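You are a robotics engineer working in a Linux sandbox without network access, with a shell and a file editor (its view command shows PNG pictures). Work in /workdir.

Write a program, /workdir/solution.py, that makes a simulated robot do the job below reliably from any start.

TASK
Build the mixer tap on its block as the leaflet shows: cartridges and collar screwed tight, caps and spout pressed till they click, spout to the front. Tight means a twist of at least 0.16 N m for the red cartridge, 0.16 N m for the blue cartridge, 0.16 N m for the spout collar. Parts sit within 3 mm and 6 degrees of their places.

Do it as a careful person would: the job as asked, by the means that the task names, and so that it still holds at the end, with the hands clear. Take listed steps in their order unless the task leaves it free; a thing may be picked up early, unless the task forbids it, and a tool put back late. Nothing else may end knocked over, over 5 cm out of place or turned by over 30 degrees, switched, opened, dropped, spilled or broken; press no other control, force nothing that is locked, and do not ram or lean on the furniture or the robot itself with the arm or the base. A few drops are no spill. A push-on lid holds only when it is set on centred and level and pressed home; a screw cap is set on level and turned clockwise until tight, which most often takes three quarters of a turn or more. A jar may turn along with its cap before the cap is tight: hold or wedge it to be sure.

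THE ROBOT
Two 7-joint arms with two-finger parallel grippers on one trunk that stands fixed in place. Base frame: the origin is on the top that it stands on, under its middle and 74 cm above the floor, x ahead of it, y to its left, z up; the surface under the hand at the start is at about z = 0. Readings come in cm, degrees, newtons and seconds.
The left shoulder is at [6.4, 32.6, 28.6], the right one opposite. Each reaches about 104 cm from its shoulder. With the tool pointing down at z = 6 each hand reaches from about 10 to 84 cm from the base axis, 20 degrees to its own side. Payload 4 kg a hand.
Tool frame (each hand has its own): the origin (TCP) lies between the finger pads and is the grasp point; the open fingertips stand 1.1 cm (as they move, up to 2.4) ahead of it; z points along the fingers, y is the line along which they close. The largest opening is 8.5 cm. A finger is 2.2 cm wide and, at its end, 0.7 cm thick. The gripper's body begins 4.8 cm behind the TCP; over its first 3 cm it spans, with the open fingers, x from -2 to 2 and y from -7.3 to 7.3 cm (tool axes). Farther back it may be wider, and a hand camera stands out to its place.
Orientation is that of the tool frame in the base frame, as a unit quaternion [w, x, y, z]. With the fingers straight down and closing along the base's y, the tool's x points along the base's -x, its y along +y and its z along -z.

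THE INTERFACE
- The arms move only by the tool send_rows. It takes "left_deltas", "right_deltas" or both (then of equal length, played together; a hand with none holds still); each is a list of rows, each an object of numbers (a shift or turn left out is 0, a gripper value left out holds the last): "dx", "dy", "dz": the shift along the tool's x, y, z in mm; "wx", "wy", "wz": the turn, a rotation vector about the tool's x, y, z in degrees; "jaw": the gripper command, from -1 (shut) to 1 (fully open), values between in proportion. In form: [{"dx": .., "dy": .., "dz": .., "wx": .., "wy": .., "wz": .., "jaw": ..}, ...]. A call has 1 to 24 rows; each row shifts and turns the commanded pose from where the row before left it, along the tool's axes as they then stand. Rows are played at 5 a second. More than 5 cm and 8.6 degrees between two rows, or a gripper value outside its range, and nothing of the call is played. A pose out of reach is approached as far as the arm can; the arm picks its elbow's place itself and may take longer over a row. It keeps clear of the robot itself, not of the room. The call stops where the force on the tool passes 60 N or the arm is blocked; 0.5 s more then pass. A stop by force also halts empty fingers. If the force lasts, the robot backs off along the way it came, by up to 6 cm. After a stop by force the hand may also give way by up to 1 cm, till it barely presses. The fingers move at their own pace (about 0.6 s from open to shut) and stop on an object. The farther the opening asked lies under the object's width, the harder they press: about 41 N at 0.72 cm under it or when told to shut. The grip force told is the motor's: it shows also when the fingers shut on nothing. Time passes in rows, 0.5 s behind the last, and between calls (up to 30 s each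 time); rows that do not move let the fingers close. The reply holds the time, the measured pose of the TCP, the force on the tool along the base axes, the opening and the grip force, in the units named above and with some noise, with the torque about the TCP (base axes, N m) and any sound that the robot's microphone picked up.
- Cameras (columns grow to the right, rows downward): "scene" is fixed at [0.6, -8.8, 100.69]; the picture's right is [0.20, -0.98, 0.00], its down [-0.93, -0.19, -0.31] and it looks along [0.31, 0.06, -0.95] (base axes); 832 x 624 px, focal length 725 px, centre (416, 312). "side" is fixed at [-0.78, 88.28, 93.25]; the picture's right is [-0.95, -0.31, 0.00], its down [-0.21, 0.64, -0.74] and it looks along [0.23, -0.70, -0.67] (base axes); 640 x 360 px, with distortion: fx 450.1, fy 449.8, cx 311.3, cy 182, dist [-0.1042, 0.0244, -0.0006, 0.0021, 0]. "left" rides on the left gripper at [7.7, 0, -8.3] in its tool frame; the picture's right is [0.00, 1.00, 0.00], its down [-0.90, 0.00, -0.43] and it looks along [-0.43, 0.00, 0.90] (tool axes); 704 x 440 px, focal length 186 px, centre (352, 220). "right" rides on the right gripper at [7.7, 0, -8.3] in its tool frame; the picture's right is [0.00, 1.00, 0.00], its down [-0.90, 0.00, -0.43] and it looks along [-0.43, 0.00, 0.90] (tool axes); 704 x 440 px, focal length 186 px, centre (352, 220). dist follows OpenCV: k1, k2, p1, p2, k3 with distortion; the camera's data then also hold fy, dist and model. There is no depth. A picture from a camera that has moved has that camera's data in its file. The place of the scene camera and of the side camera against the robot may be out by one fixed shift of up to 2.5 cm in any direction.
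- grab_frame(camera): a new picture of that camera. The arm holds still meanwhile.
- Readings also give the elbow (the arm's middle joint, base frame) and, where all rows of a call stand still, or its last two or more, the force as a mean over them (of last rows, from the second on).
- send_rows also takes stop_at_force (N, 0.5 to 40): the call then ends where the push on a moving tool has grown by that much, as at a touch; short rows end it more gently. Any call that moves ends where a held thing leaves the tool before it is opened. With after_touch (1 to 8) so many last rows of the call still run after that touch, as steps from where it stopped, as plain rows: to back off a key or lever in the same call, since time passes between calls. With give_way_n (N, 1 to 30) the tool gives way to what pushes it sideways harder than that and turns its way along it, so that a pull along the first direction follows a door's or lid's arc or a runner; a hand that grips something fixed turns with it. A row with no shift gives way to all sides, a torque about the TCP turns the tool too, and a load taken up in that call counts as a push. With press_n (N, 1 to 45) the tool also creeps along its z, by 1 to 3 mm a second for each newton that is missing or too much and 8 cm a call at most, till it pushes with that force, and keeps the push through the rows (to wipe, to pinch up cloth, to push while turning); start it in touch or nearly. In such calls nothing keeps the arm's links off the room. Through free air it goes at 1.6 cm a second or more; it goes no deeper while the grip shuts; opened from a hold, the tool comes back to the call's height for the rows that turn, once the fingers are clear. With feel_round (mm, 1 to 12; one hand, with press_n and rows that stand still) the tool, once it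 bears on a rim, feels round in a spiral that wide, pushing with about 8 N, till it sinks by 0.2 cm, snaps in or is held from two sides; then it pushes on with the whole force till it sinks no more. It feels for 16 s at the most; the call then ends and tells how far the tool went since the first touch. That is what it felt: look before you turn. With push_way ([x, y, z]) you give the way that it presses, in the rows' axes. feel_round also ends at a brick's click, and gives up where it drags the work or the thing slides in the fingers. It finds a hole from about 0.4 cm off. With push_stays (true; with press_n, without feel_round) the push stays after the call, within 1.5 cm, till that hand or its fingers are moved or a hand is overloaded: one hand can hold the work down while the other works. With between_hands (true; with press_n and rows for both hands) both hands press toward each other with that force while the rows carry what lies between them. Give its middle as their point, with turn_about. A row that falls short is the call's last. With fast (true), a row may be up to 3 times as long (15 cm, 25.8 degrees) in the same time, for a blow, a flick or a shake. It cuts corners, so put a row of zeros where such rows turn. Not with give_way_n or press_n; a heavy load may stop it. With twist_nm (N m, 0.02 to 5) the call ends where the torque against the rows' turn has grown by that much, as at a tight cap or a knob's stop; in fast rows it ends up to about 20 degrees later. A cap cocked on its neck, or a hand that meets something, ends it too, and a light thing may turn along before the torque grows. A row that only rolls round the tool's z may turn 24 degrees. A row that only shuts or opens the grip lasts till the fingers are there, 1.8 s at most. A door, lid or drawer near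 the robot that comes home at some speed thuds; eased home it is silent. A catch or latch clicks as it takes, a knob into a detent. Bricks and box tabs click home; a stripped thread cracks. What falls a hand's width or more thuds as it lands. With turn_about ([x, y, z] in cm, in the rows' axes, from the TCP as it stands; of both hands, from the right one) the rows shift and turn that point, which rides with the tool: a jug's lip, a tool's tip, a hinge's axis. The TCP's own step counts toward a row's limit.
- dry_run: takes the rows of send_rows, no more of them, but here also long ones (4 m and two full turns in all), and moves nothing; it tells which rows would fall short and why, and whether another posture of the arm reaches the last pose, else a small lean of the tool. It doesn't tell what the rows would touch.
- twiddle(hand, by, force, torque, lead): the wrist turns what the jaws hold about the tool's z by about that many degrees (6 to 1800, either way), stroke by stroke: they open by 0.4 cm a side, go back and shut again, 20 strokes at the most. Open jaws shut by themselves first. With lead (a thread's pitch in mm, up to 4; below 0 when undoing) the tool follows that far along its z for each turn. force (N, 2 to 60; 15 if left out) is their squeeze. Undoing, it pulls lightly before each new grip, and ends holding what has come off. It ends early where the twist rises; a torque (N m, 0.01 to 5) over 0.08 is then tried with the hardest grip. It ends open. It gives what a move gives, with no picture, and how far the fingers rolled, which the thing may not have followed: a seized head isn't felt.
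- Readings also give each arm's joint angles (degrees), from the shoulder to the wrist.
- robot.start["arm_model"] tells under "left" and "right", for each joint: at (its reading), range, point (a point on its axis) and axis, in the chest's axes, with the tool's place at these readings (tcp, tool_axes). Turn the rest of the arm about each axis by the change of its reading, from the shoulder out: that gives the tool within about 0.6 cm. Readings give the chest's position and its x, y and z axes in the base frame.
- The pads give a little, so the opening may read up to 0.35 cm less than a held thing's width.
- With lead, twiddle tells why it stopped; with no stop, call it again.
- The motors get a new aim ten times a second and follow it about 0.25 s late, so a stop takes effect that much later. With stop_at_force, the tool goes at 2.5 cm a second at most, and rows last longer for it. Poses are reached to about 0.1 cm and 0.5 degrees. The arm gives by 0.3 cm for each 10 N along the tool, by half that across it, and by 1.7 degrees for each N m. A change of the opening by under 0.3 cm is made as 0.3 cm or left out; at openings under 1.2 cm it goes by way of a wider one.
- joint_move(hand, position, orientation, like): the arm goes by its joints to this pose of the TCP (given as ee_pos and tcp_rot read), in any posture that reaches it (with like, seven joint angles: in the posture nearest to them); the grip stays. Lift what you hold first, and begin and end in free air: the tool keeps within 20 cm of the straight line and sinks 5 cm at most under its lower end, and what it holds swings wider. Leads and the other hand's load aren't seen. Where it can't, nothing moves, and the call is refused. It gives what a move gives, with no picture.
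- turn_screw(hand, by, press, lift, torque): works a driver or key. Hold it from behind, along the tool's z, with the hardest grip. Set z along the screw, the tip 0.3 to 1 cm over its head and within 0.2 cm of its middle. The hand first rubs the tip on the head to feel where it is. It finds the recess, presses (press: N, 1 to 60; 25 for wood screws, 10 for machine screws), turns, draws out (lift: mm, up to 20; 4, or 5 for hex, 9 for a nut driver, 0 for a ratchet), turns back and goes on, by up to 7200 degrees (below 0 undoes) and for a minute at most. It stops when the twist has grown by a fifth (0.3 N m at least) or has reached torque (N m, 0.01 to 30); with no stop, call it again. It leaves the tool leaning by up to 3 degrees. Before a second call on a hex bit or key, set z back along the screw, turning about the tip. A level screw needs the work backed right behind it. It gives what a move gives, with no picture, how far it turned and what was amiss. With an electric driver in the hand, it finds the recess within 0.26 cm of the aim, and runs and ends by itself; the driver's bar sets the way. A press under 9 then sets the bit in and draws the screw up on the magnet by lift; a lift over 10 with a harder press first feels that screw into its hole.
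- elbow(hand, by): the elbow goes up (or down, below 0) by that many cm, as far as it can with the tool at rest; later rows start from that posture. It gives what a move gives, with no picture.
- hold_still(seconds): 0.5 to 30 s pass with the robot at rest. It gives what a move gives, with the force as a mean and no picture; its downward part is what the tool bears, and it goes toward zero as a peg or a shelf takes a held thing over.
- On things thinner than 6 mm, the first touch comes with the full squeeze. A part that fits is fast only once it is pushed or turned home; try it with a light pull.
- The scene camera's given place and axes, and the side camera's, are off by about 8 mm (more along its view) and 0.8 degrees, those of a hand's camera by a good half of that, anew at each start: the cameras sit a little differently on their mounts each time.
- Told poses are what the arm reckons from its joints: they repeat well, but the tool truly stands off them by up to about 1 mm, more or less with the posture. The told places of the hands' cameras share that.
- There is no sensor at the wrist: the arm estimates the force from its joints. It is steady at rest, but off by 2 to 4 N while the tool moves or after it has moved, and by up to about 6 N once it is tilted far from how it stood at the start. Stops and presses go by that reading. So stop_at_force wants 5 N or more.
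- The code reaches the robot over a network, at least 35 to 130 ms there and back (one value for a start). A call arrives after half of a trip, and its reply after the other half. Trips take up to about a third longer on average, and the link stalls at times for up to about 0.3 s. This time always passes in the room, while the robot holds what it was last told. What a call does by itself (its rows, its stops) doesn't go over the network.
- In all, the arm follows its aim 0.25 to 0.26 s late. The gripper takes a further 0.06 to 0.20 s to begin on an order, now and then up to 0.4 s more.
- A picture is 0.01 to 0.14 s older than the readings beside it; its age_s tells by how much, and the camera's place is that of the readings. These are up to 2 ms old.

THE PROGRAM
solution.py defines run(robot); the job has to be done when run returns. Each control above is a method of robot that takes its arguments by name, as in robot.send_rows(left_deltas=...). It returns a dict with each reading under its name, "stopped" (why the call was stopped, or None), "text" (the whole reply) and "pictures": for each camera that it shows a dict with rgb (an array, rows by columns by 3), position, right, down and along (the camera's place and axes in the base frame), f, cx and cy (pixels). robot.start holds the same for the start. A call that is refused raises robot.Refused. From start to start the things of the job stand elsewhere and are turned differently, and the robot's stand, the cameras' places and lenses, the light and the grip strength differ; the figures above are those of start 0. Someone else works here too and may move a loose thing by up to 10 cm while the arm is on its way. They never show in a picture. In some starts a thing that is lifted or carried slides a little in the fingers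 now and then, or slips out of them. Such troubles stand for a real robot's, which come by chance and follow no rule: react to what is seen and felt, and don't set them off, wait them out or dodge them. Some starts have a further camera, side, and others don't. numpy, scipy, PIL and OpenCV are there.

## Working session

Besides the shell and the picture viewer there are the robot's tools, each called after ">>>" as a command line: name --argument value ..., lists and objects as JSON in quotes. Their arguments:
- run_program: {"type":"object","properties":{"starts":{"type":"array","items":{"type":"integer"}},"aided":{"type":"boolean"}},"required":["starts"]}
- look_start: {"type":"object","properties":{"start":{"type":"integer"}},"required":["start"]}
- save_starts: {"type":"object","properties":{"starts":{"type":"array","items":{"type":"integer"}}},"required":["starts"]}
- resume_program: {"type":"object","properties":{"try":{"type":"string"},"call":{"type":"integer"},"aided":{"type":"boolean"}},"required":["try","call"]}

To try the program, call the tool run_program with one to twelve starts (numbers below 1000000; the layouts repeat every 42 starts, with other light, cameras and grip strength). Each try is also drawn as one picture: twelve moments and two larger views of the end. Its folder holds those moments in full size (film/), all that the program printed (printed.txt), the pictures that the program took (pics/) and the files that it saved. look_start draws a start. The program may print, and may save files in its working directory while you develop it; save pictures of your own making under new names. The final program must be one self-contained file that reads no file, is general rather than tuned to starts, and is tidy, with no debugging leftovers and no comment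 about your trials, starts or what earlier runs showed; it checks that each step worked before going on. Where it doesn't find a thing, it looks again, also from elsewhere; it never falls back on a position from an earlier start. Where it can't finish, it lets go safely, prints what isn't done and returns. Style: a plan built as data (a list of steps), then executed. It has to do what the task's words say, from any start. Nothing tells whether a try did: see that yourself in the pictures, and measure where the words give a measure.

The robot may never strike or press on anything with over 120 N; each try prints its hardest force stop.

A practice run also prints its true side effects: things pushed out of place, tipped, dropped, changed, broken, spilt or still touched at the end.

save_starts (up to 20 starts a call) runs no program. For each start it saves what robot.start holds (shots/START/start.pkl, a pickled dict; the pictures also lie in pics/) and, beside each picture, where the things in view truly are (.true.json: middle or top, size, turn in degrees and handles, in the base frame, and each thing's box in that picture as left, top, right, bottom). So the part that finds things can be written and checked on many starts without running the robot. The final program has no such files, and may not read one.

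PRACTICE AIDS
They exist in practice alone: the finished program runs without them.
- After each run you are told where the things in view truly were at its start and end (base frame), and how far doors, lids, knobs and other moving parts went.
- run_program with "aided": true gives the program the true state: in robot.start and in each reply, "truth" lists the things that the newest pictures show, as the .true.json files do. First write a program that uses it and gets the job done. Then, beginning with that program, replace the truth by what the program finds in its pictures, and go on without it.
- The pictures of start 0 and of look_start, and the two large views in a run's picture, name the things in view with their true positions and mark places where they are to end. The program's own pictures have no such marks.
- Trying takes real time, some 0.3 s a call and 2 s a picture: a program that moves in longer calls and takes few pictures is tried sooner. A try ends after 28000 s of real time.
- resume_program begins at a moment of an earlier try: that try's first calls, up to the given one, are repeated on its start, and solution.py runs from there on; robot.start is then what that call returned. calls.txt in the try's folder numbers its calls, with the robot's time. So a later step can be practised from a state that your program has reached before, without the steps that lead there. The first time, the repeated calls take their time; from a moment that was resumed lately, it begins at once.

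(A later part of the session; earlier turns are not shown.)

```bash
cd /workdir; cat src/f_room.py src/g_bench.py src/h_grip.py
```

```text
# ----------------------------------------------------------------------------------------------
# Keeping clear
# ----------------------------------------------------------------------------------------------

def hand_balls(opening):
    """Balls (x, y, z, radius) that make up the hand and the wrist, in the tool's frame. All but the fingers'
    balls are a little larger than life."""
    half, tip = opening / 2, tip_reach(opening)
    balls = [(0, 0, -10, 4.4), (-4, 0, -11, 2.2), (5.5, 0, -11, 2.4), (8.5, 0, -10, 2.6)]
    balls += [(0, 0, z, 4.6) for z in (-14, -18, -22, -26, -31)]
    for side in (-1, 1):
        balls += [(x, side * (half + 0.37), tip - 0.37 - 0.7 * k, 0.37) for x in (-0.73, 0, 0.73) for k in range(4)]
        for x in (-1, 1):
            balls += [(1.05 * x, side * (half + y), tip - 0.05, 0.05) for y in (0.05, 0.7)]
            balls += [(0.6 * x, side * (half + 0.9), tip - z, 0.6) for z in (1.8, 3.0)]
            balls += [(x, side * (half + 1.2), tip - 4.7, 1.1), (0.5 * x, side * (half + 2.3), tip - 5.6, 1.3)]
        balls += [(0, side * (half / 2 + 3.3), -7, 2.3), (5.6, side * 2.6, -14.5, 2.6)]
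    return np.array(balls, float)


def load_balls(pieces):
    return np.array([(*piece.frame(z * UP), piece.radius) for piece in pieces
                     for z in np.linspace(piece.low, piece.high, 2 + int((piece.high - piece.low) / 2))])


def carried(balls, pose):
    return np.column_stack([pose(balls[:, :3]), balls[:, 3]])


def arm_balls(arm, angles, hand):
    elbow, wrist, tool = arm.skeleton(angles)
    limbs = np.vstack([np.linspace(arm.shoulder, elbow, 8)[3:], np.linspace(elbow, wrist, 7)[1:]])
    return np.vstack([carried(hand, tool), np.column_stack([limbs, np.full(len(limbs), 5.5)])])


def arm_pieces(arm):
    elbow, wrist, tool = arm.skeleton(arm.angles)
    return [rod(arm.shoulder, elbow, 6.5), rod(elbow, wrist, 6.5), rod(wrist - 5 * tool.axis, tool(2 * UP), 7.3), rod(tool([5, 0, -11]), tool([11, 0, -11]), 5)]


def gaps(balls, solids):
    """The gap to each solid, for each set of balls in balls[..., ball, 4]."""
    return np.array([(solid.distance(balls[..., :3]) - balls[..., 3]).min(-1) for solid in solids])


def sweep(arm, start, end, hand):
    """The arm's balls at every few degrees of a move by the joints."""
    return np.array([arm_balls(arm, angles, hand) for angles in np.linspace(start, end, 2 + int(np.abs(end - start).max() / 6))])


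def middle_of(mats):
    """The station's frame: between the mats, with x toward the leaflet and the wall."""
    return Pose((mats[0].p + mats[1].p) / 2, turn(UP, np.mean([bearing(mat.R[:, 0]) for mat in mats])))


def fixtures(mats, block, arms):
    """Table, leaflet, wall and its ledge, the block, the mats, the arms' columns and the robot's mast."""
    leaflet = Slab((16.0, 27.0), -6.0, 0.0, Pose(17 * X, turn(Y, -57)) @ offset(16))
    room = [Slab((200, 200), -10.0, 0.0), leaflet, Slab((20, 200), 0.0, 200.0, offset(57)), Slab((20, 200), 66.0, 120.0, offset(34))]
    columns = [Tube(radius, low, high, frame=offset(*arm.shoulder[:2])) for arm in arms for radius, low, high in ((5, 0, 20), (7.5, 20, 34))]
    mast = [Tube(6.0, 0.0, 12.0), Slab((10.5, 3.5), 9.0, 14.0, offset(-1)), rod((0, 0, 12), (-20, 0, 97), 3.0)]
    return [*placed(room, middle_of(mats)), *placed(BODY, block), *(replace(MAT, frame=mat) for mat in mats), *columns, *mast]


# ----------------------------------------------------------------------------------------------
# The bench: what is known of it, and safe ways to move over it
# ----------------------------------------------------------------------------------------------

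CAMERA = np.array([7.7, 0.0, -8.3])
CEILING = 27.0


class Bench:
    def __init__(self, robot):
        self.link = Link(robot)
        self.arms = [Arm(self.link, side) for side in ("left", "right")]
        self.working, self.parts, self.unknown = [], [], []
        self.mats = self.block = None
        self.dice = np.random.default_rng(0)

    def solids(self, arm=None, but=None):
        """Everything that stays in an arm's way, which a working arm does not."""
        solids = fixtures(self.mats, self.block, self.arms) + self.unknown
        solids += [piece for part in self.parts if part is not but and not part.held for piece in part.pieces]
        return solids + [piece for other in self.arms if other not in self.working and other is not arm for piece in arm_pieces(other)]

    def hand(self, arm):
        balls = hand_balls(arm.opening)
        return np.vstack([balls, load_balls(placed(arm.load.kind.pieces, arm.hold))]) if arm.load else balls

    # Moving

    def go(self, arm, goal):
        """Takes the tool to a pose in free air: straight up as far as needed, across by the joints, straight down."""
        hand = self.hand(arm)
        solids, ways = self.solids(arm), []
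        for other in self.working:
            if other is not arm:
                if gaps(sweep(arm, arm.angles, arm.posture(goal), hand), arm_pieces(other)).min() < 10:
                    self.rest(other)
                solids += arm_pieces(other)
        for height in np.arange(min(arm.aim.p[2], goal.p[2]), CEILING + 1, 2.5):
            up, over = (Pose(at_height(pose.p, max(height, pose.p[2])), pose.R) for pose in (arm.aim, goal))
            start, end = arm.angles if up.p[2] <= arm.aim.p[2] + 0.2 else arm.posture(up), arm.posture(over)
            if start is not None and end is not None:
                ways.append((gaps(sweep(arm, start, end, hand), solids).min(), up, over))
                if ways[-1][0] > 2.0:
                    break
        gap, up, over = max(ways, key=lambda way: way[0], default=(0, None, None))
        if gap < 0.7:
            raise NoWay("there is no clear way")
        if up.p[2] > arm.aim.p[2] + 0.2:
            unhindered(arm.glide(up))
        unhindered(arm.swing_to(over))
        if over.p[2] > goal.p[2]:
            unhindered(arm.glide(goal))

    def resting_pose(self, arm):
        away = np.sign(arm.shoulder[1]) * 55
        return Pose(at_height(arm.shoulder + 32 * heading(away), 24), tool_axes(away + 180))

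    def rest(self, arm):
        goal = self.resting_pose(arm)
        if norm(arm.pose.p - goal.p) > 3:
            self.go(arm, goal)

    def creep(self, arm, merit, toward=None):
        """Moves by the joints in short clear hops for as long as the merit of the posture grows."""
        hand = self.hand(arm)
        solids = self.solids(arm) + [piece for other in self.working for piece in arm_pieces(other)]
        for _ in range(15):
            start = arm.angles
            room = min(gaps(arm_balls(arm, start, hand), solids).min() - 0.3, 1.5)
            hops = self.dice.uniform(-18, 18, (300, 7))
            if toward is not None:
                ahead = (toward - start) * min(1, 70 / np.abs(toward - start).max())
                hops = np.vstack([ahead, ahead + 0.7 * hops, 0.5 * ahead + hops, hops])
            ends = [start + hop for hop in hops if (np.abs(start + hop) < arm.LIMITS).all() and start[3] + hop[3] > 30]
            ends = sorted((end for end in ends if merit(end) > merit(start) + 2), key=merit, reverse=True)
            for end in ends:
                tool = arm.skeleton(end)[2]
                if 18 < tool.p[2] < 42 and gaps(sweep(arm, start, end, hand), solids).min() > room:
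                    unhindered(arm.swing_to(tool, end))
                    break
            else:
                return

    def make_ready(self):
        """Brings each arm that has room to work to its rest; one that stands too near the wall only gets out of the way."""
        station = middle_of(self.mats)
        for arm in self.arms:
            if station.inverse()(arm.shoulder)[0] < -10:
                goal = arm.posture(self.resting_pose(arm))
                self.creep(arm, lambda angles: -norm((angles - goal) * [1, 1, 1, 1, 1, 1, 0.5]) if norm(angles - goal) > 25 else 0, goal)
                self.rest(arm)
                arm.jaws(NARROW)
                self.working.append(arm)
            else:
                def out_of_the_way(angles):
                    ahead, aside, _ = station.inverse()(arm_balls(arm, angles, hand_balls(WIDEST)[:9])[:, :3]).T
                    return -norm(np.maximum(56 - aside * np.sign(arm.shoulder[1]), 0)) - norm(np.maximum(ahead - 22, 0))
                self.creep(arm, out_of_the_way)

    # Looking

    def vantage(self, arm, eye, pitches=(20, 5, -12), roll=None):
        """A clear pose of the tool with the camera at this place, or as little above it as can be."""
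        hand, solids = self.hand(arm), self.solids(arm)
        roll = arm.angles[6] if roll is None else roll
        options = []
        for rise, (rank, pitch), yaw in itertools.product((0, 2, 4, 7, 10, 14), enumerate(pitches), range(0, 360, 20)):
            axes = tool_axes(yaw, pitch)
            pose = Pose(eye + rise * UP - axes @ CAMERA, axes)
            angles = arm.posture(pose) if pose.p[2] < CEILING else None
            if angles is not None:
                options.append((rise + rank + abs(angles[6] - roll) / 30, pose, angles))
        for _, pose, angles in sorted(options, key=lambda option: option[0]):
            column = np.vstack([carried(hand, pose.shifted(rise * UP)) for rise in np.arange(0, max(20 - pose.p[2], 1), 4)])
            if gaps(np.vstack([column, arm_balls(arm, angles, hand)]), solids).min() > 2.1:
                return pose

    def look_from(self, arm, eye, **wishes):
        """The views, one or none, that the arm can take from about this place."""
        pose = self.vantage(arm, eye, **wishes)
        if pose is None:
            return []
        try:
            self.go(arm, pose)
        except NoWay:
            return []
        return [arm.look()]

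    def fixed_views(self):
        return [View(self.link.call("grab_frame", camera="scene")["pictures"]["scene"])]

    def find_station(self):
        views = self.fixed_views() + [arm.look() for arm in self.arms]
        _, self.mats = find_mats(views)
        _, self.block = find_block(views, self.mats)
        self.unknown = [Slab((21, 16), 0.0, high, mat) for mat, high in zip(self.mats, (7.5, 19.0))] + [Slab((15, 5), 0.0, 7.5, self.block)]

    def gauge(self, arm):
        """Views the sockets from all sides, to learn how this hand's camera sits and where this arm finds the block."""
        views = self.look_from(arm, at_height(self.block.p, 27), roll=-130)
        self.block = seek_block(views, self.block, 4, 10)
        self.block = max((self.block, self.block @ level((0, 0), 180)), key=lambda block: label_score(block, views))
        for along, height, roll in ((-7, 19, -130), (4, 21, -45), (7, 19, 45), (-4, 22, 130)):
            eye = self.block([along, 0, height])
            outward = unit(at_height(eye - arm.shoulder, 0))
            views += self.look_from(arm, eye + 6 * turn(UP, -roll) @ outward, pitches=(0, -12), roll=roll)
        arm.mount, self.block = calibrate(views, self.block)
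        arm.block = self.block

    def nearest(self, place):
        return min(self.working, key=lambda arm: norm((arm.shoulder - place)[:2]))


def unhindered(reply):
    if reply["stopped"]:
        raise Trouble(f"a move was stopped: {reply['stopped']}")


# ----------------------------------------------------------------------------------------------
# Choosing a grip
# ----------------------------------------------------------------------------------------------

@dataclass
class Grip:
    tool: Pose            # where the tool stands when the fingers shut
    opening: float        # with which they come
    way: np.ndarray       # from there to where the hand waits above the part


def ways_to_hold(kind, pitches, for_fitting):
    """Poses of the tool in a part's own frame, each with a cost. For fitting, the fingers leave the part's foot free."""
    low, high = kind.band
    tip = tip_reach(kind.width)
    line = np.linspace(low, high, 21)[:, None] * UP
    asides = (0, -0.35, 0.35, -0.65, 0.65) if kind.round else (0,)
    for pitch, aside, deeper in itertools.product(pitches, asides, (0, -0.2, 0.15, 0.35, 0.7, -0.45)):
        axes = tool_axes(0, pitch)
        depth = (high - low) / 2 * np.cos(np.radians(pitch)) + deeper
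        tool = Pose((low + high) / 2 * UP - axes @ [aside, 0, tip - depth], axes)
        x, _, z = tool.inverse()(line).T
        touched = np.mean((np.abs(x) < 1.0) & (z < tip)) * (high - low)
        too_low = low - tool([[-1.1, 0, tip], [1.1, 0, tip]])[:, 2].min()
        if touched > 0.36 and not (for_fitting and too_low > 0.12):
            yield 2 * (1 - touched / (high - low)) + abs(aside) + abs(pitch) / 30 + 0.3 * abs(deeper), tool


def near(solids, place, reach):
    return [solid for solid in solids if solid.distance(place) < reach]


def hand_gaps(tools, balls, solids, shift=(0, 0, 0)):
    """The least gap between the hand and the solids, for each pose of the tool."""
    points = balls[:, :3] @ np.array([tool.R.T for tool in tools]) + (np.array([tool.p for tool in tools]) + shift)[:, None]
    return np.min([(solid.distance(points) - balls[:, 3]).min(-1) for solid in solids], axis=0)


def choose_grip(bench, arm, part, pitches, for_fitting, suits=lambda hold: True):
    """The best grip that is clear of everything else, or None."""
    kind, axis = part.kind, part.pose.axis
    frame = part.pose
    if kind.round and angle_between(axis, UP) > 3:
        frame = Pose(frame.p, turn(UP, bearing(axis)) @ turn(Y, angle_between(axis, UP)))
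    options = []
    for cost, tool in ways_to_hold(kind, pitches, for_fitting):
        for spin in kind.spins:
            pose = frame @ level((0, 0), spin) @ tool
            if abs(pose.R[2, 1]) < 0.55 and pose.axis[2] < -0.25:
                options.append((cost + 1 + pose.axis[2] + 2 * abs(pose.R[2, 1]), pose))
    options.sort(key=lambda option: option[0])
    solids = bench.solids(arm, but=part)
    ground = [solid for solid in solids if isinstance(solid, Slab) and solid.high <= MAT.high and solid.frame.axis[2] > 0.99]
    others = near([solid for solid in solids if not any(solid is slab for slab in ground)], part.middle, 30)
    ground = [replace(slab, half=np.add(slab.half, 0.08)) for slab in ground]
    best, clear_by = (np.inf, None), max(3.5, kind.height - kind.band[0] + 1.8)
    for start in range(0, len(options), 360):
        costs, tools = zip(*options[start:start + 360])
        if costs[0] > best[0]:
            break
        for margin, slanted in itertools.product((1.3, 0.7), (False, True)):
            ways = clear_by * np.array([-tool.axis if slanted else UP for tool in tools])
            balls = hand_balls(kind.width + margin)
            keep = np.flatnonzero(np.minimum(hand_gaps(tools, balls, ground), hand_gaps(tools, hand_balls(kind.width), ground)) > 0.12)
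            room = np.full(len(tools), np.inf)
            for share in (0, 0.3, 0.6, 1):
                if len(keep):
                    room[keep] = np.minimum(room[keep], hand_gaps([tools[k] for k in keep], balls, others, share * ways[keep]))
                    keep = keep[room[keep] > 0.15]
            for k in keep:
                cost = costs[k] + 1.3 - margin + 0.05 * slanted + 1.5 * max(0, 1 - room[k])
                angles = arm.posture(tools[k]) if cost < best[0] else None
                if angles is None:
                    continue
                cost += abs(angles[6]) / 400 + abs(angles[6] - arm.angles[6]) / 1000
                if (cost < best[0] and all(arm.posture(tools[k].shifted(ways[k] + rise * UP)) is not None for rise in (0, 10))
                        and gaps(arm_balls(arm, angles, balls[:9]), solids).min() > 0.3 and suits(tools[k].inverse() @ part.pose)):
                    best = cost, Grip(tools[k], kind.width + margin, ways[k])
    return best[1]
```

```bash
cd /workdir; cat dev/aid.py dev/x.py dev/logger.py dev/base.py dev/t8.py dev/t8.sh dev/mk.sh dev/lm.sh dev/lg.sh dev/fake.py dev/v.py dev/w.py
```

```text
def truth_parts(T):
    out=[]
    for t in T:
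        if t['name'] in KINDS:
            k=KINDS[t['name']]; out.append(Part(k,Pose(np.array([*t['centre'][:2],t['foot_top_z'][0]]),turn(UP,t['yaw']))))
    return out
def tlog(arm,*names):
    TAG[0]+='.'; v=arm.look(); TAG[0]=TAG[0][:-1]
    for t in VIEWS[-1]['truth'] or []:
        if t['name'] in names and norm(np.array(t['centre'][:2])-arm.pose.p[:2])<(7 if 'swan' in t['name'] else 4): log('   truth',t['name'],t['centre'],'yaw',t['yaw'],'tilt',t['tilt'],t['foot_top_z'])
    return v
def save(b,name):
    L=b.link; b.link=None
    for a in b.arms: a.link=None
    import io
    d=dict(unk=[(u.frame.p,u.frame.R) for u in b.unknown],mats=[(m.p,m.R) for m in b.mats],block=(b.block.p,b.block.R),parts=[(p.kind.name,p.pose.p,p.pose.R,p.held) for p in b.parts],
        arms=[dict(mount=a.mount and (a.mount.p,a.mount.R),block=a.block and (a.block.p,a.block.R),aim=(a.aim.p,a.aim.R),hold=a.hold and (a.hold.p,a.hold.R),load=a.load and b.parts.index(a.load),working=a in b.working) for a in b.arms],model=START['arm_model'],n=_n[0])
    pickle.dump(d,open(name+'.state','wb')); log('SAVED',name,'after call',_n[0])
    b.link=L
    for a in b.arms: a.link=L
def restore(robot,d):
    robot.start['arm_model']=d['model']; START.update(robot.start); b=Bench(robot); base_calls(d['n'])
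    P=lambda x: x and Pose(np.array(x[0]),np.array(x[1]))
    b.unknown=[Tube(1.35,1,4,frame=P(u)) for u in d['unk']]; b.mats=[P(m) for m in d['mats']]; b.block=P(d['block']); b.parts=[Part(KINDS[n],P((p,R)),h) for n,p,R,h in d['parts']]
    for a,s in zip(b.arms,d['arms']):
        a.mount,a.block,a.aim,a.hold=P(s['mount']),P(s['block']),P(s['aim']),P(s['hold']); a.load=None if s['load'] is None else b.parts[s['load']]
        if s['working']: b.working.append(a)
    return b
START={}
def begin(robot):
    START.update(robot.start); json.dump(robot.start.get('truth'),open('truth.json','w')); b=Bench(robot); TAG[0]='start'; b.find_station(); b.make_ready()
    for arm in b.working: TAG[0]='calib'; b.gauge(arm)
    for k,m in enumerate(b.mats):
        TAG[0]='mat'; V=sum((b.look_from(b.nearest(m.p),m([x,4,28])) for x in (-6,6)),[]); b.mats[k]=refine([MAT],m,V,(1,1,0,0,0,2),reaches=(8,5,3,2,1.5),spacing=.3)
    TAG[0]='scene'; b.fixed_views(); b.parts=truth_parts(START['truth'])+[Part(KINDS['spout'],b.mats[1]@Pose(np.array([11.5,-6,1.]),turn(UP,180)))]
    b.unknown=[Tube(1.35,1,4,frame=b.mats[1]@offset(11.5,-6))]; return b
def close_look(b,arm,part):
    V=[]
    u=unit(at_height(part.middle-arm.shoulder,0))
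    for a in (-70,70): V+=b.look_from(arm,at_height(part.middle+7*turn(UP,a)@u,15))
    sync(b); p0=part.pose; scr=[pc for q in b.parts if q is not part and norm(q.middle-part.middle)<12 for pc in q.pieces]
    part.pose=refine(part.kind.pieces,part.pose,V,(.3,.3,0,0,0,3*(len(part.kind.spins)<8)),scr)
    log('close',part.kind.name,'moved',part.pose.p-p0.p,'agree',round(agreement(part.kind.pieces,part.pose,V,scr),2))
def pick(b,arm,part,squeeze=0.8,pitches=(0,)):
    TAG[0]='near '+part.kind.name; close_look(b,arm,part)
    g=choose_grip(b,arm,part,pitches,True); log('grip tilt',angle_between(g.tool.axis,-UP).round())
    b.go(arm,g.tool.shifted(g.way)); arm.jaws(g.opening); unhindered(arm.glide(g.tool,1.2))
    log('grip miss',arm.pose.p-g.tool.p); arm.jaws(part.kind.width-squeeze)
    arm.load,part.held=part,True; arm.hold=arm.pose.inverse()@part.pose; log('hold',arm.hold.p); arm.hold.p[1]=0
    TAG[0]='grip '+part.kind.name; tlog(arm,part.kind.name); o=arm.opening; arm.nudge(5*UP,1.5)
    if arm.opening<o-.15: log('LOST'); arm.load=None; part.held=False; pick(b,arm,part,squeeze,pitches)
def fit_hold(arm,view):
    R=view.tool.R; P=view.tool@arm.hold
    F=[[*.15*R[:,0],0,0,0],[*.03*R[:,1],0,0,0],[*.01*R[:,2],0,0,0],[0,0,0,*1*R[:,1]]]
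    Q=refine(arm.load.kind.pieces,P,[view],F); h=view.tool.inverse()@Q
    log('in hand',h.p,'was',arm.hold.p,'tilt',angle_between(h.axis,arm.hold.axis).round(1),'agree',round(agreement(arm.load.kind.pieces,Q,[view]),2)); return h
def hover(b,arm,name,z,spins=range(0,360,15),roll=0,lift=3,fit=True):
    """part's foot to z over the socket"""
    part=arm.load; opts=[]
    for s in spins:
        P=arm.block@Pose(at_height(SOCKETS[name],z),turn(UP,s)); T=P@arm.hold.inverse(); q=arm.posture(T)
        if q is not None and gaps(arm_balls(arm,q,hand_balls(arm.opening)[:9]),b.solids(arm)).min()>1: opts.append((abs(q[6]-roll),s,P))
    P=min(opts)[2]; b.go(arm,(P@arm.hold.inverse()).shifted(lift*UP))
    TAG[0]='over '+part.kind.name; v=tlog(arm,part.kind.name)
    if fit:
        h=fit_hold(arm,v); arm.hold=Pose(h.p,arm.hold.R)
        rim=arm.block(SOCKETS[name]); ring=refine([RINGS[name]],offset(*rim),[v],(.2,.2,0,0,0,0),placed(part.kind.pieces,v.tool@arm.hold),spacing=.1); log('socket off',ring.p-rim)
    arm.glide((P@arm.hold.inverse()).shifted(.7*UP)); return P@arm.hold.inverse()
def release(b,arm,by=1.0,z=None):
    part=arm.load; part.pose=arm.pose@arm.hold
    if z is not None: part.pose.p[2]=z
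    arm.jaws(part.kind.width+by); arm.load=None; part.held=False; TAG[0]='left '+part.kind.name; arm.nudge(max(4,part.kind.height-part.kind.band[0]+1.8)*UP); arm.jaws(NARROW); tlog(arm,part.kind.name,'swan-neck spout')

def sync(b):
    for t in truth_parts(VIEWS[-1]['truth'] or [] if VIEWS else []):
        c=[p for p in b.parts if p.kind is t.kind and not p.held]
        if not c: continue
        p=min(c,key=lambda p:norm(p.pose.p-t.pose.p))
        if .5<norm(p.pose.p-t.pose.p)<12: log('sync',p.kind.name,p.pose.p,t.pose.p); p.pose=t.pose
def get(b,name,side,pitches=(0,),sock=None):
    TAG[0]='scene'; b.fixed_views(); sync(b)
    p=max((p for p in b.parts if p.kind.name==name and norm((p.pose.p-b.block.p)[:2])>11),key=lambda p:p.pose.p[1]*(1 if side=='red' else -1)); return next(a for a in sorted(b.working,key=lambda a:norm(a.shoulder-p.pose.p)) if choose_grip(b,a,p,pitches,True) and a.posture(Pose(a.block(SOCKETS[sock or side])+1.5*UP,tool_axes(bearing(a.block(SOCKETS[sock or side])-a.shoulder)+180))) is not None),p
def resume(robot,path): return restore(robot,STATE)

def turn_log(arm,name,n,step=8,per=3,**o):
    for k in range(n):
        if arm.angles[6]>160-step*per:
            arm.jaws(arm.load.kind.width+.8); a=arm.angles[6]; arm.send([{'wz':-22}]*int((a+140)/22),None); arm.jaws(arm.load.kind.width-.8); tlog(arm,name)
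        r=arm.send([{'wz':step}]*per,None,**o)
        if r['stopped']: break
    tlog(arm,name)
def twid(b,arm,name,lead,torque=.3):
    for k in range(3):
        r=b.link.call('twiddle',hand=arm.side,by=1500,torque=torque,lead=lead); arm.aim=arm.pose; tlog(arm,name)
        if 'twist at' in r['text']: break
def run(robot):
    b=begin(robot); log('MARK'); P=range(-30,31,10)
    def cart():
        arm,p=get(b,'blue cartridge','blue'); pick(b,arm,p); T=hover(b,arm,'blue',7.0,roll=-40)
        arm.nudge(-2*UP,.2,stop_at_force=7); twid(b,arm,p.kind.name,1.5)
        if b.block.p[1]<-15:
            for t in (.3,.6,1,1.5,2.5): twid(b,arm,p.kind.name,1.5,t)
        release(b,arm,z=6.35)
    def shroud():
        arm,p=get(b,'chrome shroud','blue'); pick(b,arm,p); T=hover(b,arm,'blue',12.3,lift=1); arm.nudge(-9.5*UP,.5,stop_at_force=7); release(b,arm); arm.nudge(3*UP)
    def handle():
        arm,p=get(b,'cross handle','red',sock='blue'); pick(b,arm,p); T=hover(b,arm,'blue',12.4,(0,90,180,270),lift=2); arm.home_in(T.shifted(.2*UP)); arm.nudge(-4*UP,.2,stop_at_force=7); tlog(arm,p.kind.name)
        for f in (10,25): arm.send([{}]*6,None,press_n=f); tlog(arm,p.kind.name)
        release(b,arm); top=p.pose.p[2]+1.8
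        arm,p=get(b,'blue index cap','blue'); pick(b,arm,p); T=hover(b,arm,'blue',top+.2,lift=2); arm.home_in(T.shifted(.2*UP)); arm.nudge(-3*UP,.2,stop_at_force=7); tlog(arm,p.kind.name)
        for f in (10,20,30): arm.send([{}]*6,None,press_n=f); tlog(arm,p.kind.name)
        release(b,arm)
    def rings():
      for name,z in (('spout seal',4),('spout bush',5)):
        arm,p=get(b,name,'red',P,'spout'); pick(b,arm,p,.3,P); T=hover(b,arm,'spout',6.6-p.kind.band[0]+.1); arm.home_in(T); release(b,arm,.7,z)
    def collar():
        arm,p=get(b,'spout collar','red',sock='spout'); pick(b,arm,p); T=hover(b,arm,'spout',6.8,roll=-40)
        arm.nudge(-2.5*UP,.2,stop_at_force=7); tlog(arm,p.kind.name); twid(b,arm,p.kind.name,1.5); release(b,arm)
    def spout():
        arm,p=get(b,'spout','blue',sock='spout'); pick(b,arm,p); tlog(arm,'swan-neck spout'); T=hover(b,arm,'spout',8.3,(-90,),lift=2); arm.nudge(-6*UP,.3,stop_at_force=7); tlog(arm,'swan-neck spout')
        for f in (10,20,30,40): arm.send([{}]*6,None,press_n=f); tlog(arm,'swan-neck spout')
        release(b,arm); b.rest(arm)
    for f in (cart,shroud,handle,rings,collar,spout):
        log('STAGE',f.__name__)
        try: f()
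        except (StopIteration,ValueError,NoWay) as e:
            log('FAILED',repr(e))
            if any(a.load for a in b.arms): break

import time, json, pickle, os
np.set_printoptions(precision=2,suppress=True,linewidth=200)
_log=open('log.txt','w')
def log(*a): print(*a,file=_log,flush=True)
_call=Link.call; _n=[0]; VIEWS=[]; TAG=['']; LINK=[None]
def _logged(s,control,**k):
    LINK[0]=s; t=time.time()
    try: r=_call(s,control,**k)
    except Trouble as e:
        _n[0]+=1; log(_n[0],'REFUSED',str(e)[:300]); raise
    _n[0]+=1
    h=k.get('hand') or k.get('camera') or ('left' if 'left_deltas' in k else 'right')
    if control=='grab_frame':
        p=r['pictures'][h]; d={a:v for a,v in p.items() if a!='rgb'}; d['cam']=h; d['tag']=TAG[0]; d['n']=_n[0]; d['truth']=r.get('truth')
        d['file']=sorted((f for f in os.listdir('pics') if f.endswith(h+'.png')),key=lambda f:int(f.split('_')[0]))[-1]
        if h in('left','right'):
            L=s.readings; d['tool']=(np.array(L[h+'_ee_pos']),Rotation.from_quat(np.roll(L[h+'_tcp_rot'],-1)).as_matrix()); d['opening']=L[h+'_opening']
        VIEWS.append(d); pickle.dump(VIEWS,open('views.pkl','wb')); log(_n[0],'pic',TAG[0],d['file'])
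    elif control=='dry_run': log(_n[0],'dry',r['text'][:200].replace('\n',' | '))
    else:
        extra=[l for l in r['text'].split('\n') if not l.startswith(('t:','left_','right_','chest','stops so far','hardest press','stopped')) and 'allow a turn' not in l]
        o={a:v for a,v in k.items() if a not in('hand','left_deltas','right_deltas','position','orientation','like')}
        log(_n[0],h[0],control[:5],o or '','t',r['t'],r[h+'_ee_pos'],'F',r[h+'_contact_force'],'Tz',r[h+'_torque'][2],'o',r[h+'_opening'],round(r[h+'_grasp_force']),*(['q',np.round(r[h+'_joint angles']).astype(int)] if control=='joint_move' else []),(r['stopped'] or '').replace('; the commanded pose is now the measured one',''),*extra)
    return r
Link.call=_logged
def base_calls(n): _n[0]=n
import os, sys, json, pickle, time, glob
os.environ['OPENBLAS_NUM_THREADS']='1'
sys.path.insert(0,'/workdir/dev')
for _f in sorted(glob.glob('/workdir/src/*.py')):
    exec(compile(open(_f).read(),_f,'exec'))
from sheet import sheet
np.set_printoptions(precision=2,suppress=True,linewidth=200)
def load_views(run,pick=lambda d:True,mounts={}):
    out=[]
    for d in pickle.load(open(f'/workdir/runs/{run}/views.pkl','rb')):
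        if not pick(d): continue
        d=dict(d); d['rgb']=cv2.imread(f"/workdir/runs/{run}/pics/{d['file']}")[...,::-1].copy()
        v=View(d,Pose(*d['tool']) if 'tool' in d else None,d.get('opening'),mounts.get(d['cam'])); v.meta={k:x for k,x in d.items() if k!='rgb'}; out.append(v)
    return out
def draw(view,items,centre=None,half=60,zoom=4,gain=1.0,mask=True):
    im=np.clip(view.rgb[...,::-1].astype('f')*gain,0,255).astype(np.uint8)
    if mask: im[...,1][(view.free==0)&(cv2.dilate(view.free,np.ones((3,3)))>0)]=160
    c=np.round(view.project(centre)).astype(int) if centre is not None else np.array(im.shape[1::-1])//2
    hw=(half,half) if np.isscalar(half) else half
    o=c-hw
    M=np.float32([[zoom,0,-(o[0]-.5)*zoom-.5],[0,zoom,-(o[1]-.5)*zoom-.5]])
    im=cv2.warpAffine(im,M,(int(2*hw[0]*zoom),int(2*hw[1]*zoom)),flags=cv2.INTER_CUBIC)
    for k,(pieces,pose,*rest) in enumerate(items):
        _,uv,_,_=outline(pieces,pose,view,0.2,*rest)
        for p in uv@M[:,:2].T+M[:,2]:
            cv2.circle(im,(int(p[0]*8),int(p[1]*8)),7,[(0,255,0),(255,0,255),(0,255,255)][k%3],-1,cv2.LINE_AA,3)
    return im
def tru(run): return json.load(open(f'/workdir/runs/{run}/truth.json'))
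from scipy.spatial import cKDTree
def at(x,y=0,z=0): return Pose(np.array([x,y,z],float),np.eye(3))
def vec_pose(v): return Pose(np.array(v[:3],float),cv2.Rodrigues(np.radians(np.array(v[3:6],float)))[0])
def icp(build,x0,reaches=(5,3,2,1.5,1.2),prior=None,quiet=False):
    """build(x) -> list of (pieces, pose, view); fits x to the edges"""
    x=np.array(x0,float)
    for reach in reaches:
        obs=[]
        for pieces,pose,v in build(x):
            _,uv,n,w=outline(pieces,pose,v,0.15); o,c=edge_offsets(v,uv,n,reach); k=c>0.3
            obs.append((uv[k]+o[k,None]*n[k],n[k],np.sqrt(c*w)[k]))
        def res(x):
            r=[]
            for (pieces,pose,v),(p,pn,w) in zip(build(x),obs):
                _,uv,n,ww=(a[0] for a in outlines(pieces,v,pose.p[None],pose.R[None],0.1))
                uv,n=uv[ww>0],n[ww>0]
                if not len(p): continue
                i=cKDTree(np.c_[uv,3*doubled(n)]).query(np.c_[p,3*doubled(pn)])[1]
                d=((p-uv[i])*n[i]).sum(1)*np.sign((n[i]*pn).sum(1)); r.append(d*w)
            if prior is not None: r.append((x-x0)/prior)
            return np.concatenate(r)
        for it in range(2):
            r=res(x); J=np.stack([np.clip((res(x+e*0.02)-r)/0.02,-60,60) for e in np.eye(len(x))],1)
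            w=1/(1+(r/(0.35*reach))**2)
            if prior is not None: w[-len(x):]=1
            x=x-np.linalg.solve((J.T*w)@J+1e-3*np.eye(len(x)),(J.T*w)@r)
        if not quiet: print(reach,'rms',np.sqrt(np.mean(np.minimum(r,2)**2)).round(3),'med',np.median(abs(r)).round(3),len(r))
    return x
def survey(run,pick=lambda d:d['tag'].startswith(('low','high'))):
    I=pickle.load(open(f'/workdir/runs/{run}/info.pkl','rb'))
    V=load_views(run,pick,{c:Pose(*I[c][:2]) for c in ('left','right') if c in I})
    return V,[Pose(*m) for m in I['mats']],Pose(*I['right'][2:])
RUNS=['011_start0','011_start5']+[f'012_start{i}' for i in (1,6,8,11,14,19,28)]
def run_mounts(run):
    V=load_views(run,lambda d:d['tag']=='calib'); T=[t for t in tru(run) if t['name']=='mixer body'][0]; M={}
    f=f'/workdir/runs/{run}/mounts.pkl'
    if os.path.exists(f): return {c:Pose(*m) for c,m in pickle.load(open(f,'rb')).items()}
    for c in ('left','right'):
        W=[v for v in V if v.meta['cam']==c]
        if W: M[c]=calibrate(W,level(T['centre'],T['yaw']))[0]
    pickle.dump({c:(m.p,m.R) for c,m in M.items()},open(f,'wb')); return M
def tpose(t): return Pose(np.array([*t['centre'][:2],t['foot_top_z'][0]]),turn(UP,t['yaw']))
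exec(open('/workdir/dev/base.py').read())
def truth_of(V,run):
    T={}
    for v in V:
        for t in v.meta['truth']:
            if t['name'] in KINDS:
                for k in [k for k in T if k[0]==t['name'] and (KINDS[k[0]].count==1 or norm(np.array(k[1])-t['centre'])<11)]: del T[k]
                T[t['name'],tuple(t['centre'])]=t
    return list(T.values())
def scene(run,pick=lambda d:d['tag'].startswith('low')):
    V,mats,block=survey(run,pick)
    mats=[refine([MAT],m,[v for v in V if v.meta['tag'][-1]==str(k)],(1,1,0,0,0,2),reaches=(8,5,3,2,1.5),spacing=.3) for k,m in enumerate(mats)]
    sp=mats[1]@Pose(np.array([11.5,-6,1.]),turn(UP,180))
    known=placed(BODY[1:]+LABELS,block)+placed(SPOUT.pieces+[HOLDER],sp)+[Tube(6,0,30,frame=offset(6.4,y)) for y in (-32.6,32.6)]+[Tube(6,0,12)]+fixtures(mats,block,[])[1:2]
    region=lambda P: np.min([replace(MAT,frame=m).distance(P) for m in mats],0)<12
    floors=lambda p: sorted({float(any(replace(MAT,frame=m).distance(p+d)<=0 for m in mats)) for d in 3.5*np.array([X,-X,Y,-Y])})
    for v in V:
        for m in [replace(MAT,frame=m) for m in mats]+placed([PLATE],block): v.discount(m)
    return V,mats,known,region,floors
def report(run,P,T,quiet=False):
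    out=[]; used=set(); ok=[]
    for t in T:
        c=[p for p in P if p.kind.name==t['name'] and norm(p.middle-t['centre'])<1.2]
        if not c:
            f=[p for p in find_parts.found if p.kind.name==t['name'] and norm(p.middle-t['centre'])<1.2]
            out.append(f"MISS {t['name']} t{t['tilt']} {t['centre']} best {max([p.merit for p in f],default=0):.2f}"); continue
        p=c[0]; used.add(p); e=norm(p.middle-t['centre']); dt=abs(p.tilt-min(t['tilt'],180-t['tilt']))
        ok.append(f'{t["name"].split()[-1][:3]}{"" if t["tilt"]<3 else "*"}{p.merit:.1f}')
        if e>.2 or dt>6: out.append(f"off {t['name']} t{t['tilt']} e{e:.2f} tilt{p.tilt:.0f} m{p.merit:.1f}")
    out+=[f'EXTRA {p.kind.name} {p.middle} tilt{p.tilt:.0f} m{p.merit:.1f}' for p in P if p not in used]
    F=[p for p in find_parts.found if p.merit>.6 and not any(p.kind.name==t['name'] and norm(p.middle-t['centre'])<1.5 for t in T)]; F.sort(key=lambda p:-p.merit)
    out+=['wrong: '+', '.join(f"{p.kind.name} {p.merit:.1f}@{min(T,key=lambda t:norm(p.middle-t['centre']))['name'] if min(norm(p.middle-t['centre']) for t in T)<3 else p.middle}" for p in F[:7:2])]
    print(run,len(T),' '.join(ok),*out,sep='\n   ' if out else ' ')
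if __name__=='__main__':
  for run in [RUNS[int(a)] for a in sys.argv[1:]]:
    V,mats,known,region,floors=scene(run); t=time.time()
    wanted=[k for k in KINDS.values() if k is not SPOUT for _ in range(k.count)]
    P=find_parts(V,wanted,known,region,floors); print(round(time.time()-t),'s',len(unexplained(V,known,region)),'cands',end=' '); report(run,P,truth_of(V,run))
cd /workdir; (python3 dev/t8.py $1 > /tmp/a.txt 2>&1 & python3 dev/t8.py $2 > /tmp/b.txt 2>&1; wait; cat /tmp/a.txt /tmp/b.txt)
cd /workdir; cat src/*.py dev/logger.py "$@" > solution.py; python3 -c "import ast;ast.parse(open('solution.py').read())"
sh dev/lg.sh $1 | sed -n "/${2:-MARK}/,/${3:-zzzz}/p" | grep -v "^[0-9]* pic\|^[0-9]* [lr] joint\|^[0-9]* [lr]  t .* [0-9]* $\|grip tilt\|^hold\|socket off\|grip miss" | sed 's/stopped in row//;s/stop_at_force/saf/' | cut -c1-330
# compact log of the newest run (or $1), from call $2 on
cd /workdir; r=${1:-$(ls -t runs | head -1)}; [ "$r" = "-" ] && r=$(ls -t runs | head -1); echo $r
sed -e 's/ (right hand)//;s/ (left hand)//;s/the force on the tool changed by as much as was asked; the commanded pose now lies on the row.s line, as far along as the tool got/TOUCH/;s/send_ //' runs/$r/log.txt | awk -v n=${2:-0} '{ if ($1+0>=n && $1 ~ /^[0-9]+$/) on=1; if (on||n==0) print }' | grep -v "${3:-^zzz}" | cut -c1-420
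exec(open('/workdir/dev/base.py').read())
class Fake:
    """kinematic stand-in for checking the start-up offline"""
    class Refused(Exception): pass
    def __init__(s,i): s.start=pickle.load(open(f'/workdir/shots/{i}/start.pkl','rb')); s.r=dict(s.start,stopped=None); s.n=0
    def grab_frame(s,camera): return {'pictures':s.start['pictures']}
    def joint_move(s,hand,position,orientation,like):
        s.r=dict(s.r); s.r[hand+'_ee_pos']=position; s.r[hand+'_tcp_rot']=orientation; s.r[hand+'_joint angles']=like; s.n+=1; return s.r
    def send_rows(s,**k): s.n+=1; return s.r
if __name__=='__main__':
  for i in [3,35,45]:
    f=Fake(i); b=Bench(f); b.find_station(); t=time.time()
    try: b.make_ready()
    except Trouble as e: print('TROUBLE',e)
    print(i,f.n,len(b.working),round(time.time()-t,1),*([b.arms[0].pose.p,b.arms[0].angles,middle_of(b.mats).inverse()(np.array([*b.arms[0].skeleton(b.arms[0].angles)[:2],b.arms[0].pose.p]))] if len(b.working)<2 else []),end=' | ')
exec(open('/workdir/dev/base.py').read())
import sys
# usage: v.py run half_w half_h zoom cols n n n ...   (crop round the fingertips)
run=sys.argv[1]; hw,hh,zoom,cols=int(sys.argv[2]),int(sys.argv[3]),float(sys.argv[4]),int(sys.argv[5]); sel=sys.argv[6:]
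V=load_views(run,lambda d:str(d['n']) in sel or any(s in d['tag'] for s in sel if not s.isdigit()))
sheet([draw(v,[],v.tool([0,0,2.5]) if v.tool else np.array([27,-12,5.]),(hw,hh),zoom,1.2) for v in V],cols,'dev/out/a.jpg',1,[f"{v.meta['n']} {v.meta['tag']}" for v in V])
exec(open('/workdir/dev/base.py').read())
import sys
# usage: w.py run x,y,z half zoom cols n n n ...   (crop round a point)
run=sys.argv[1]; P=np.array(eval(sys.argv[2]),float); hw,zoom,cols=int(sys.argv[3]),float(sys.argv[4]),int(sys.argv[5]); sel=sys.argv[6:]
V=load_views(run,lambda d:str(d['n']) in sel or any(s in d['tag'] for s in sel if not s.isdigit()))
sheet([draw(v,[],P,hw,zoom,1.3,False) for v in V],cols,'dev/out/a.jpg',1,[f"{v.meta['n']} {v.meta['tag']}" for v in V])
```

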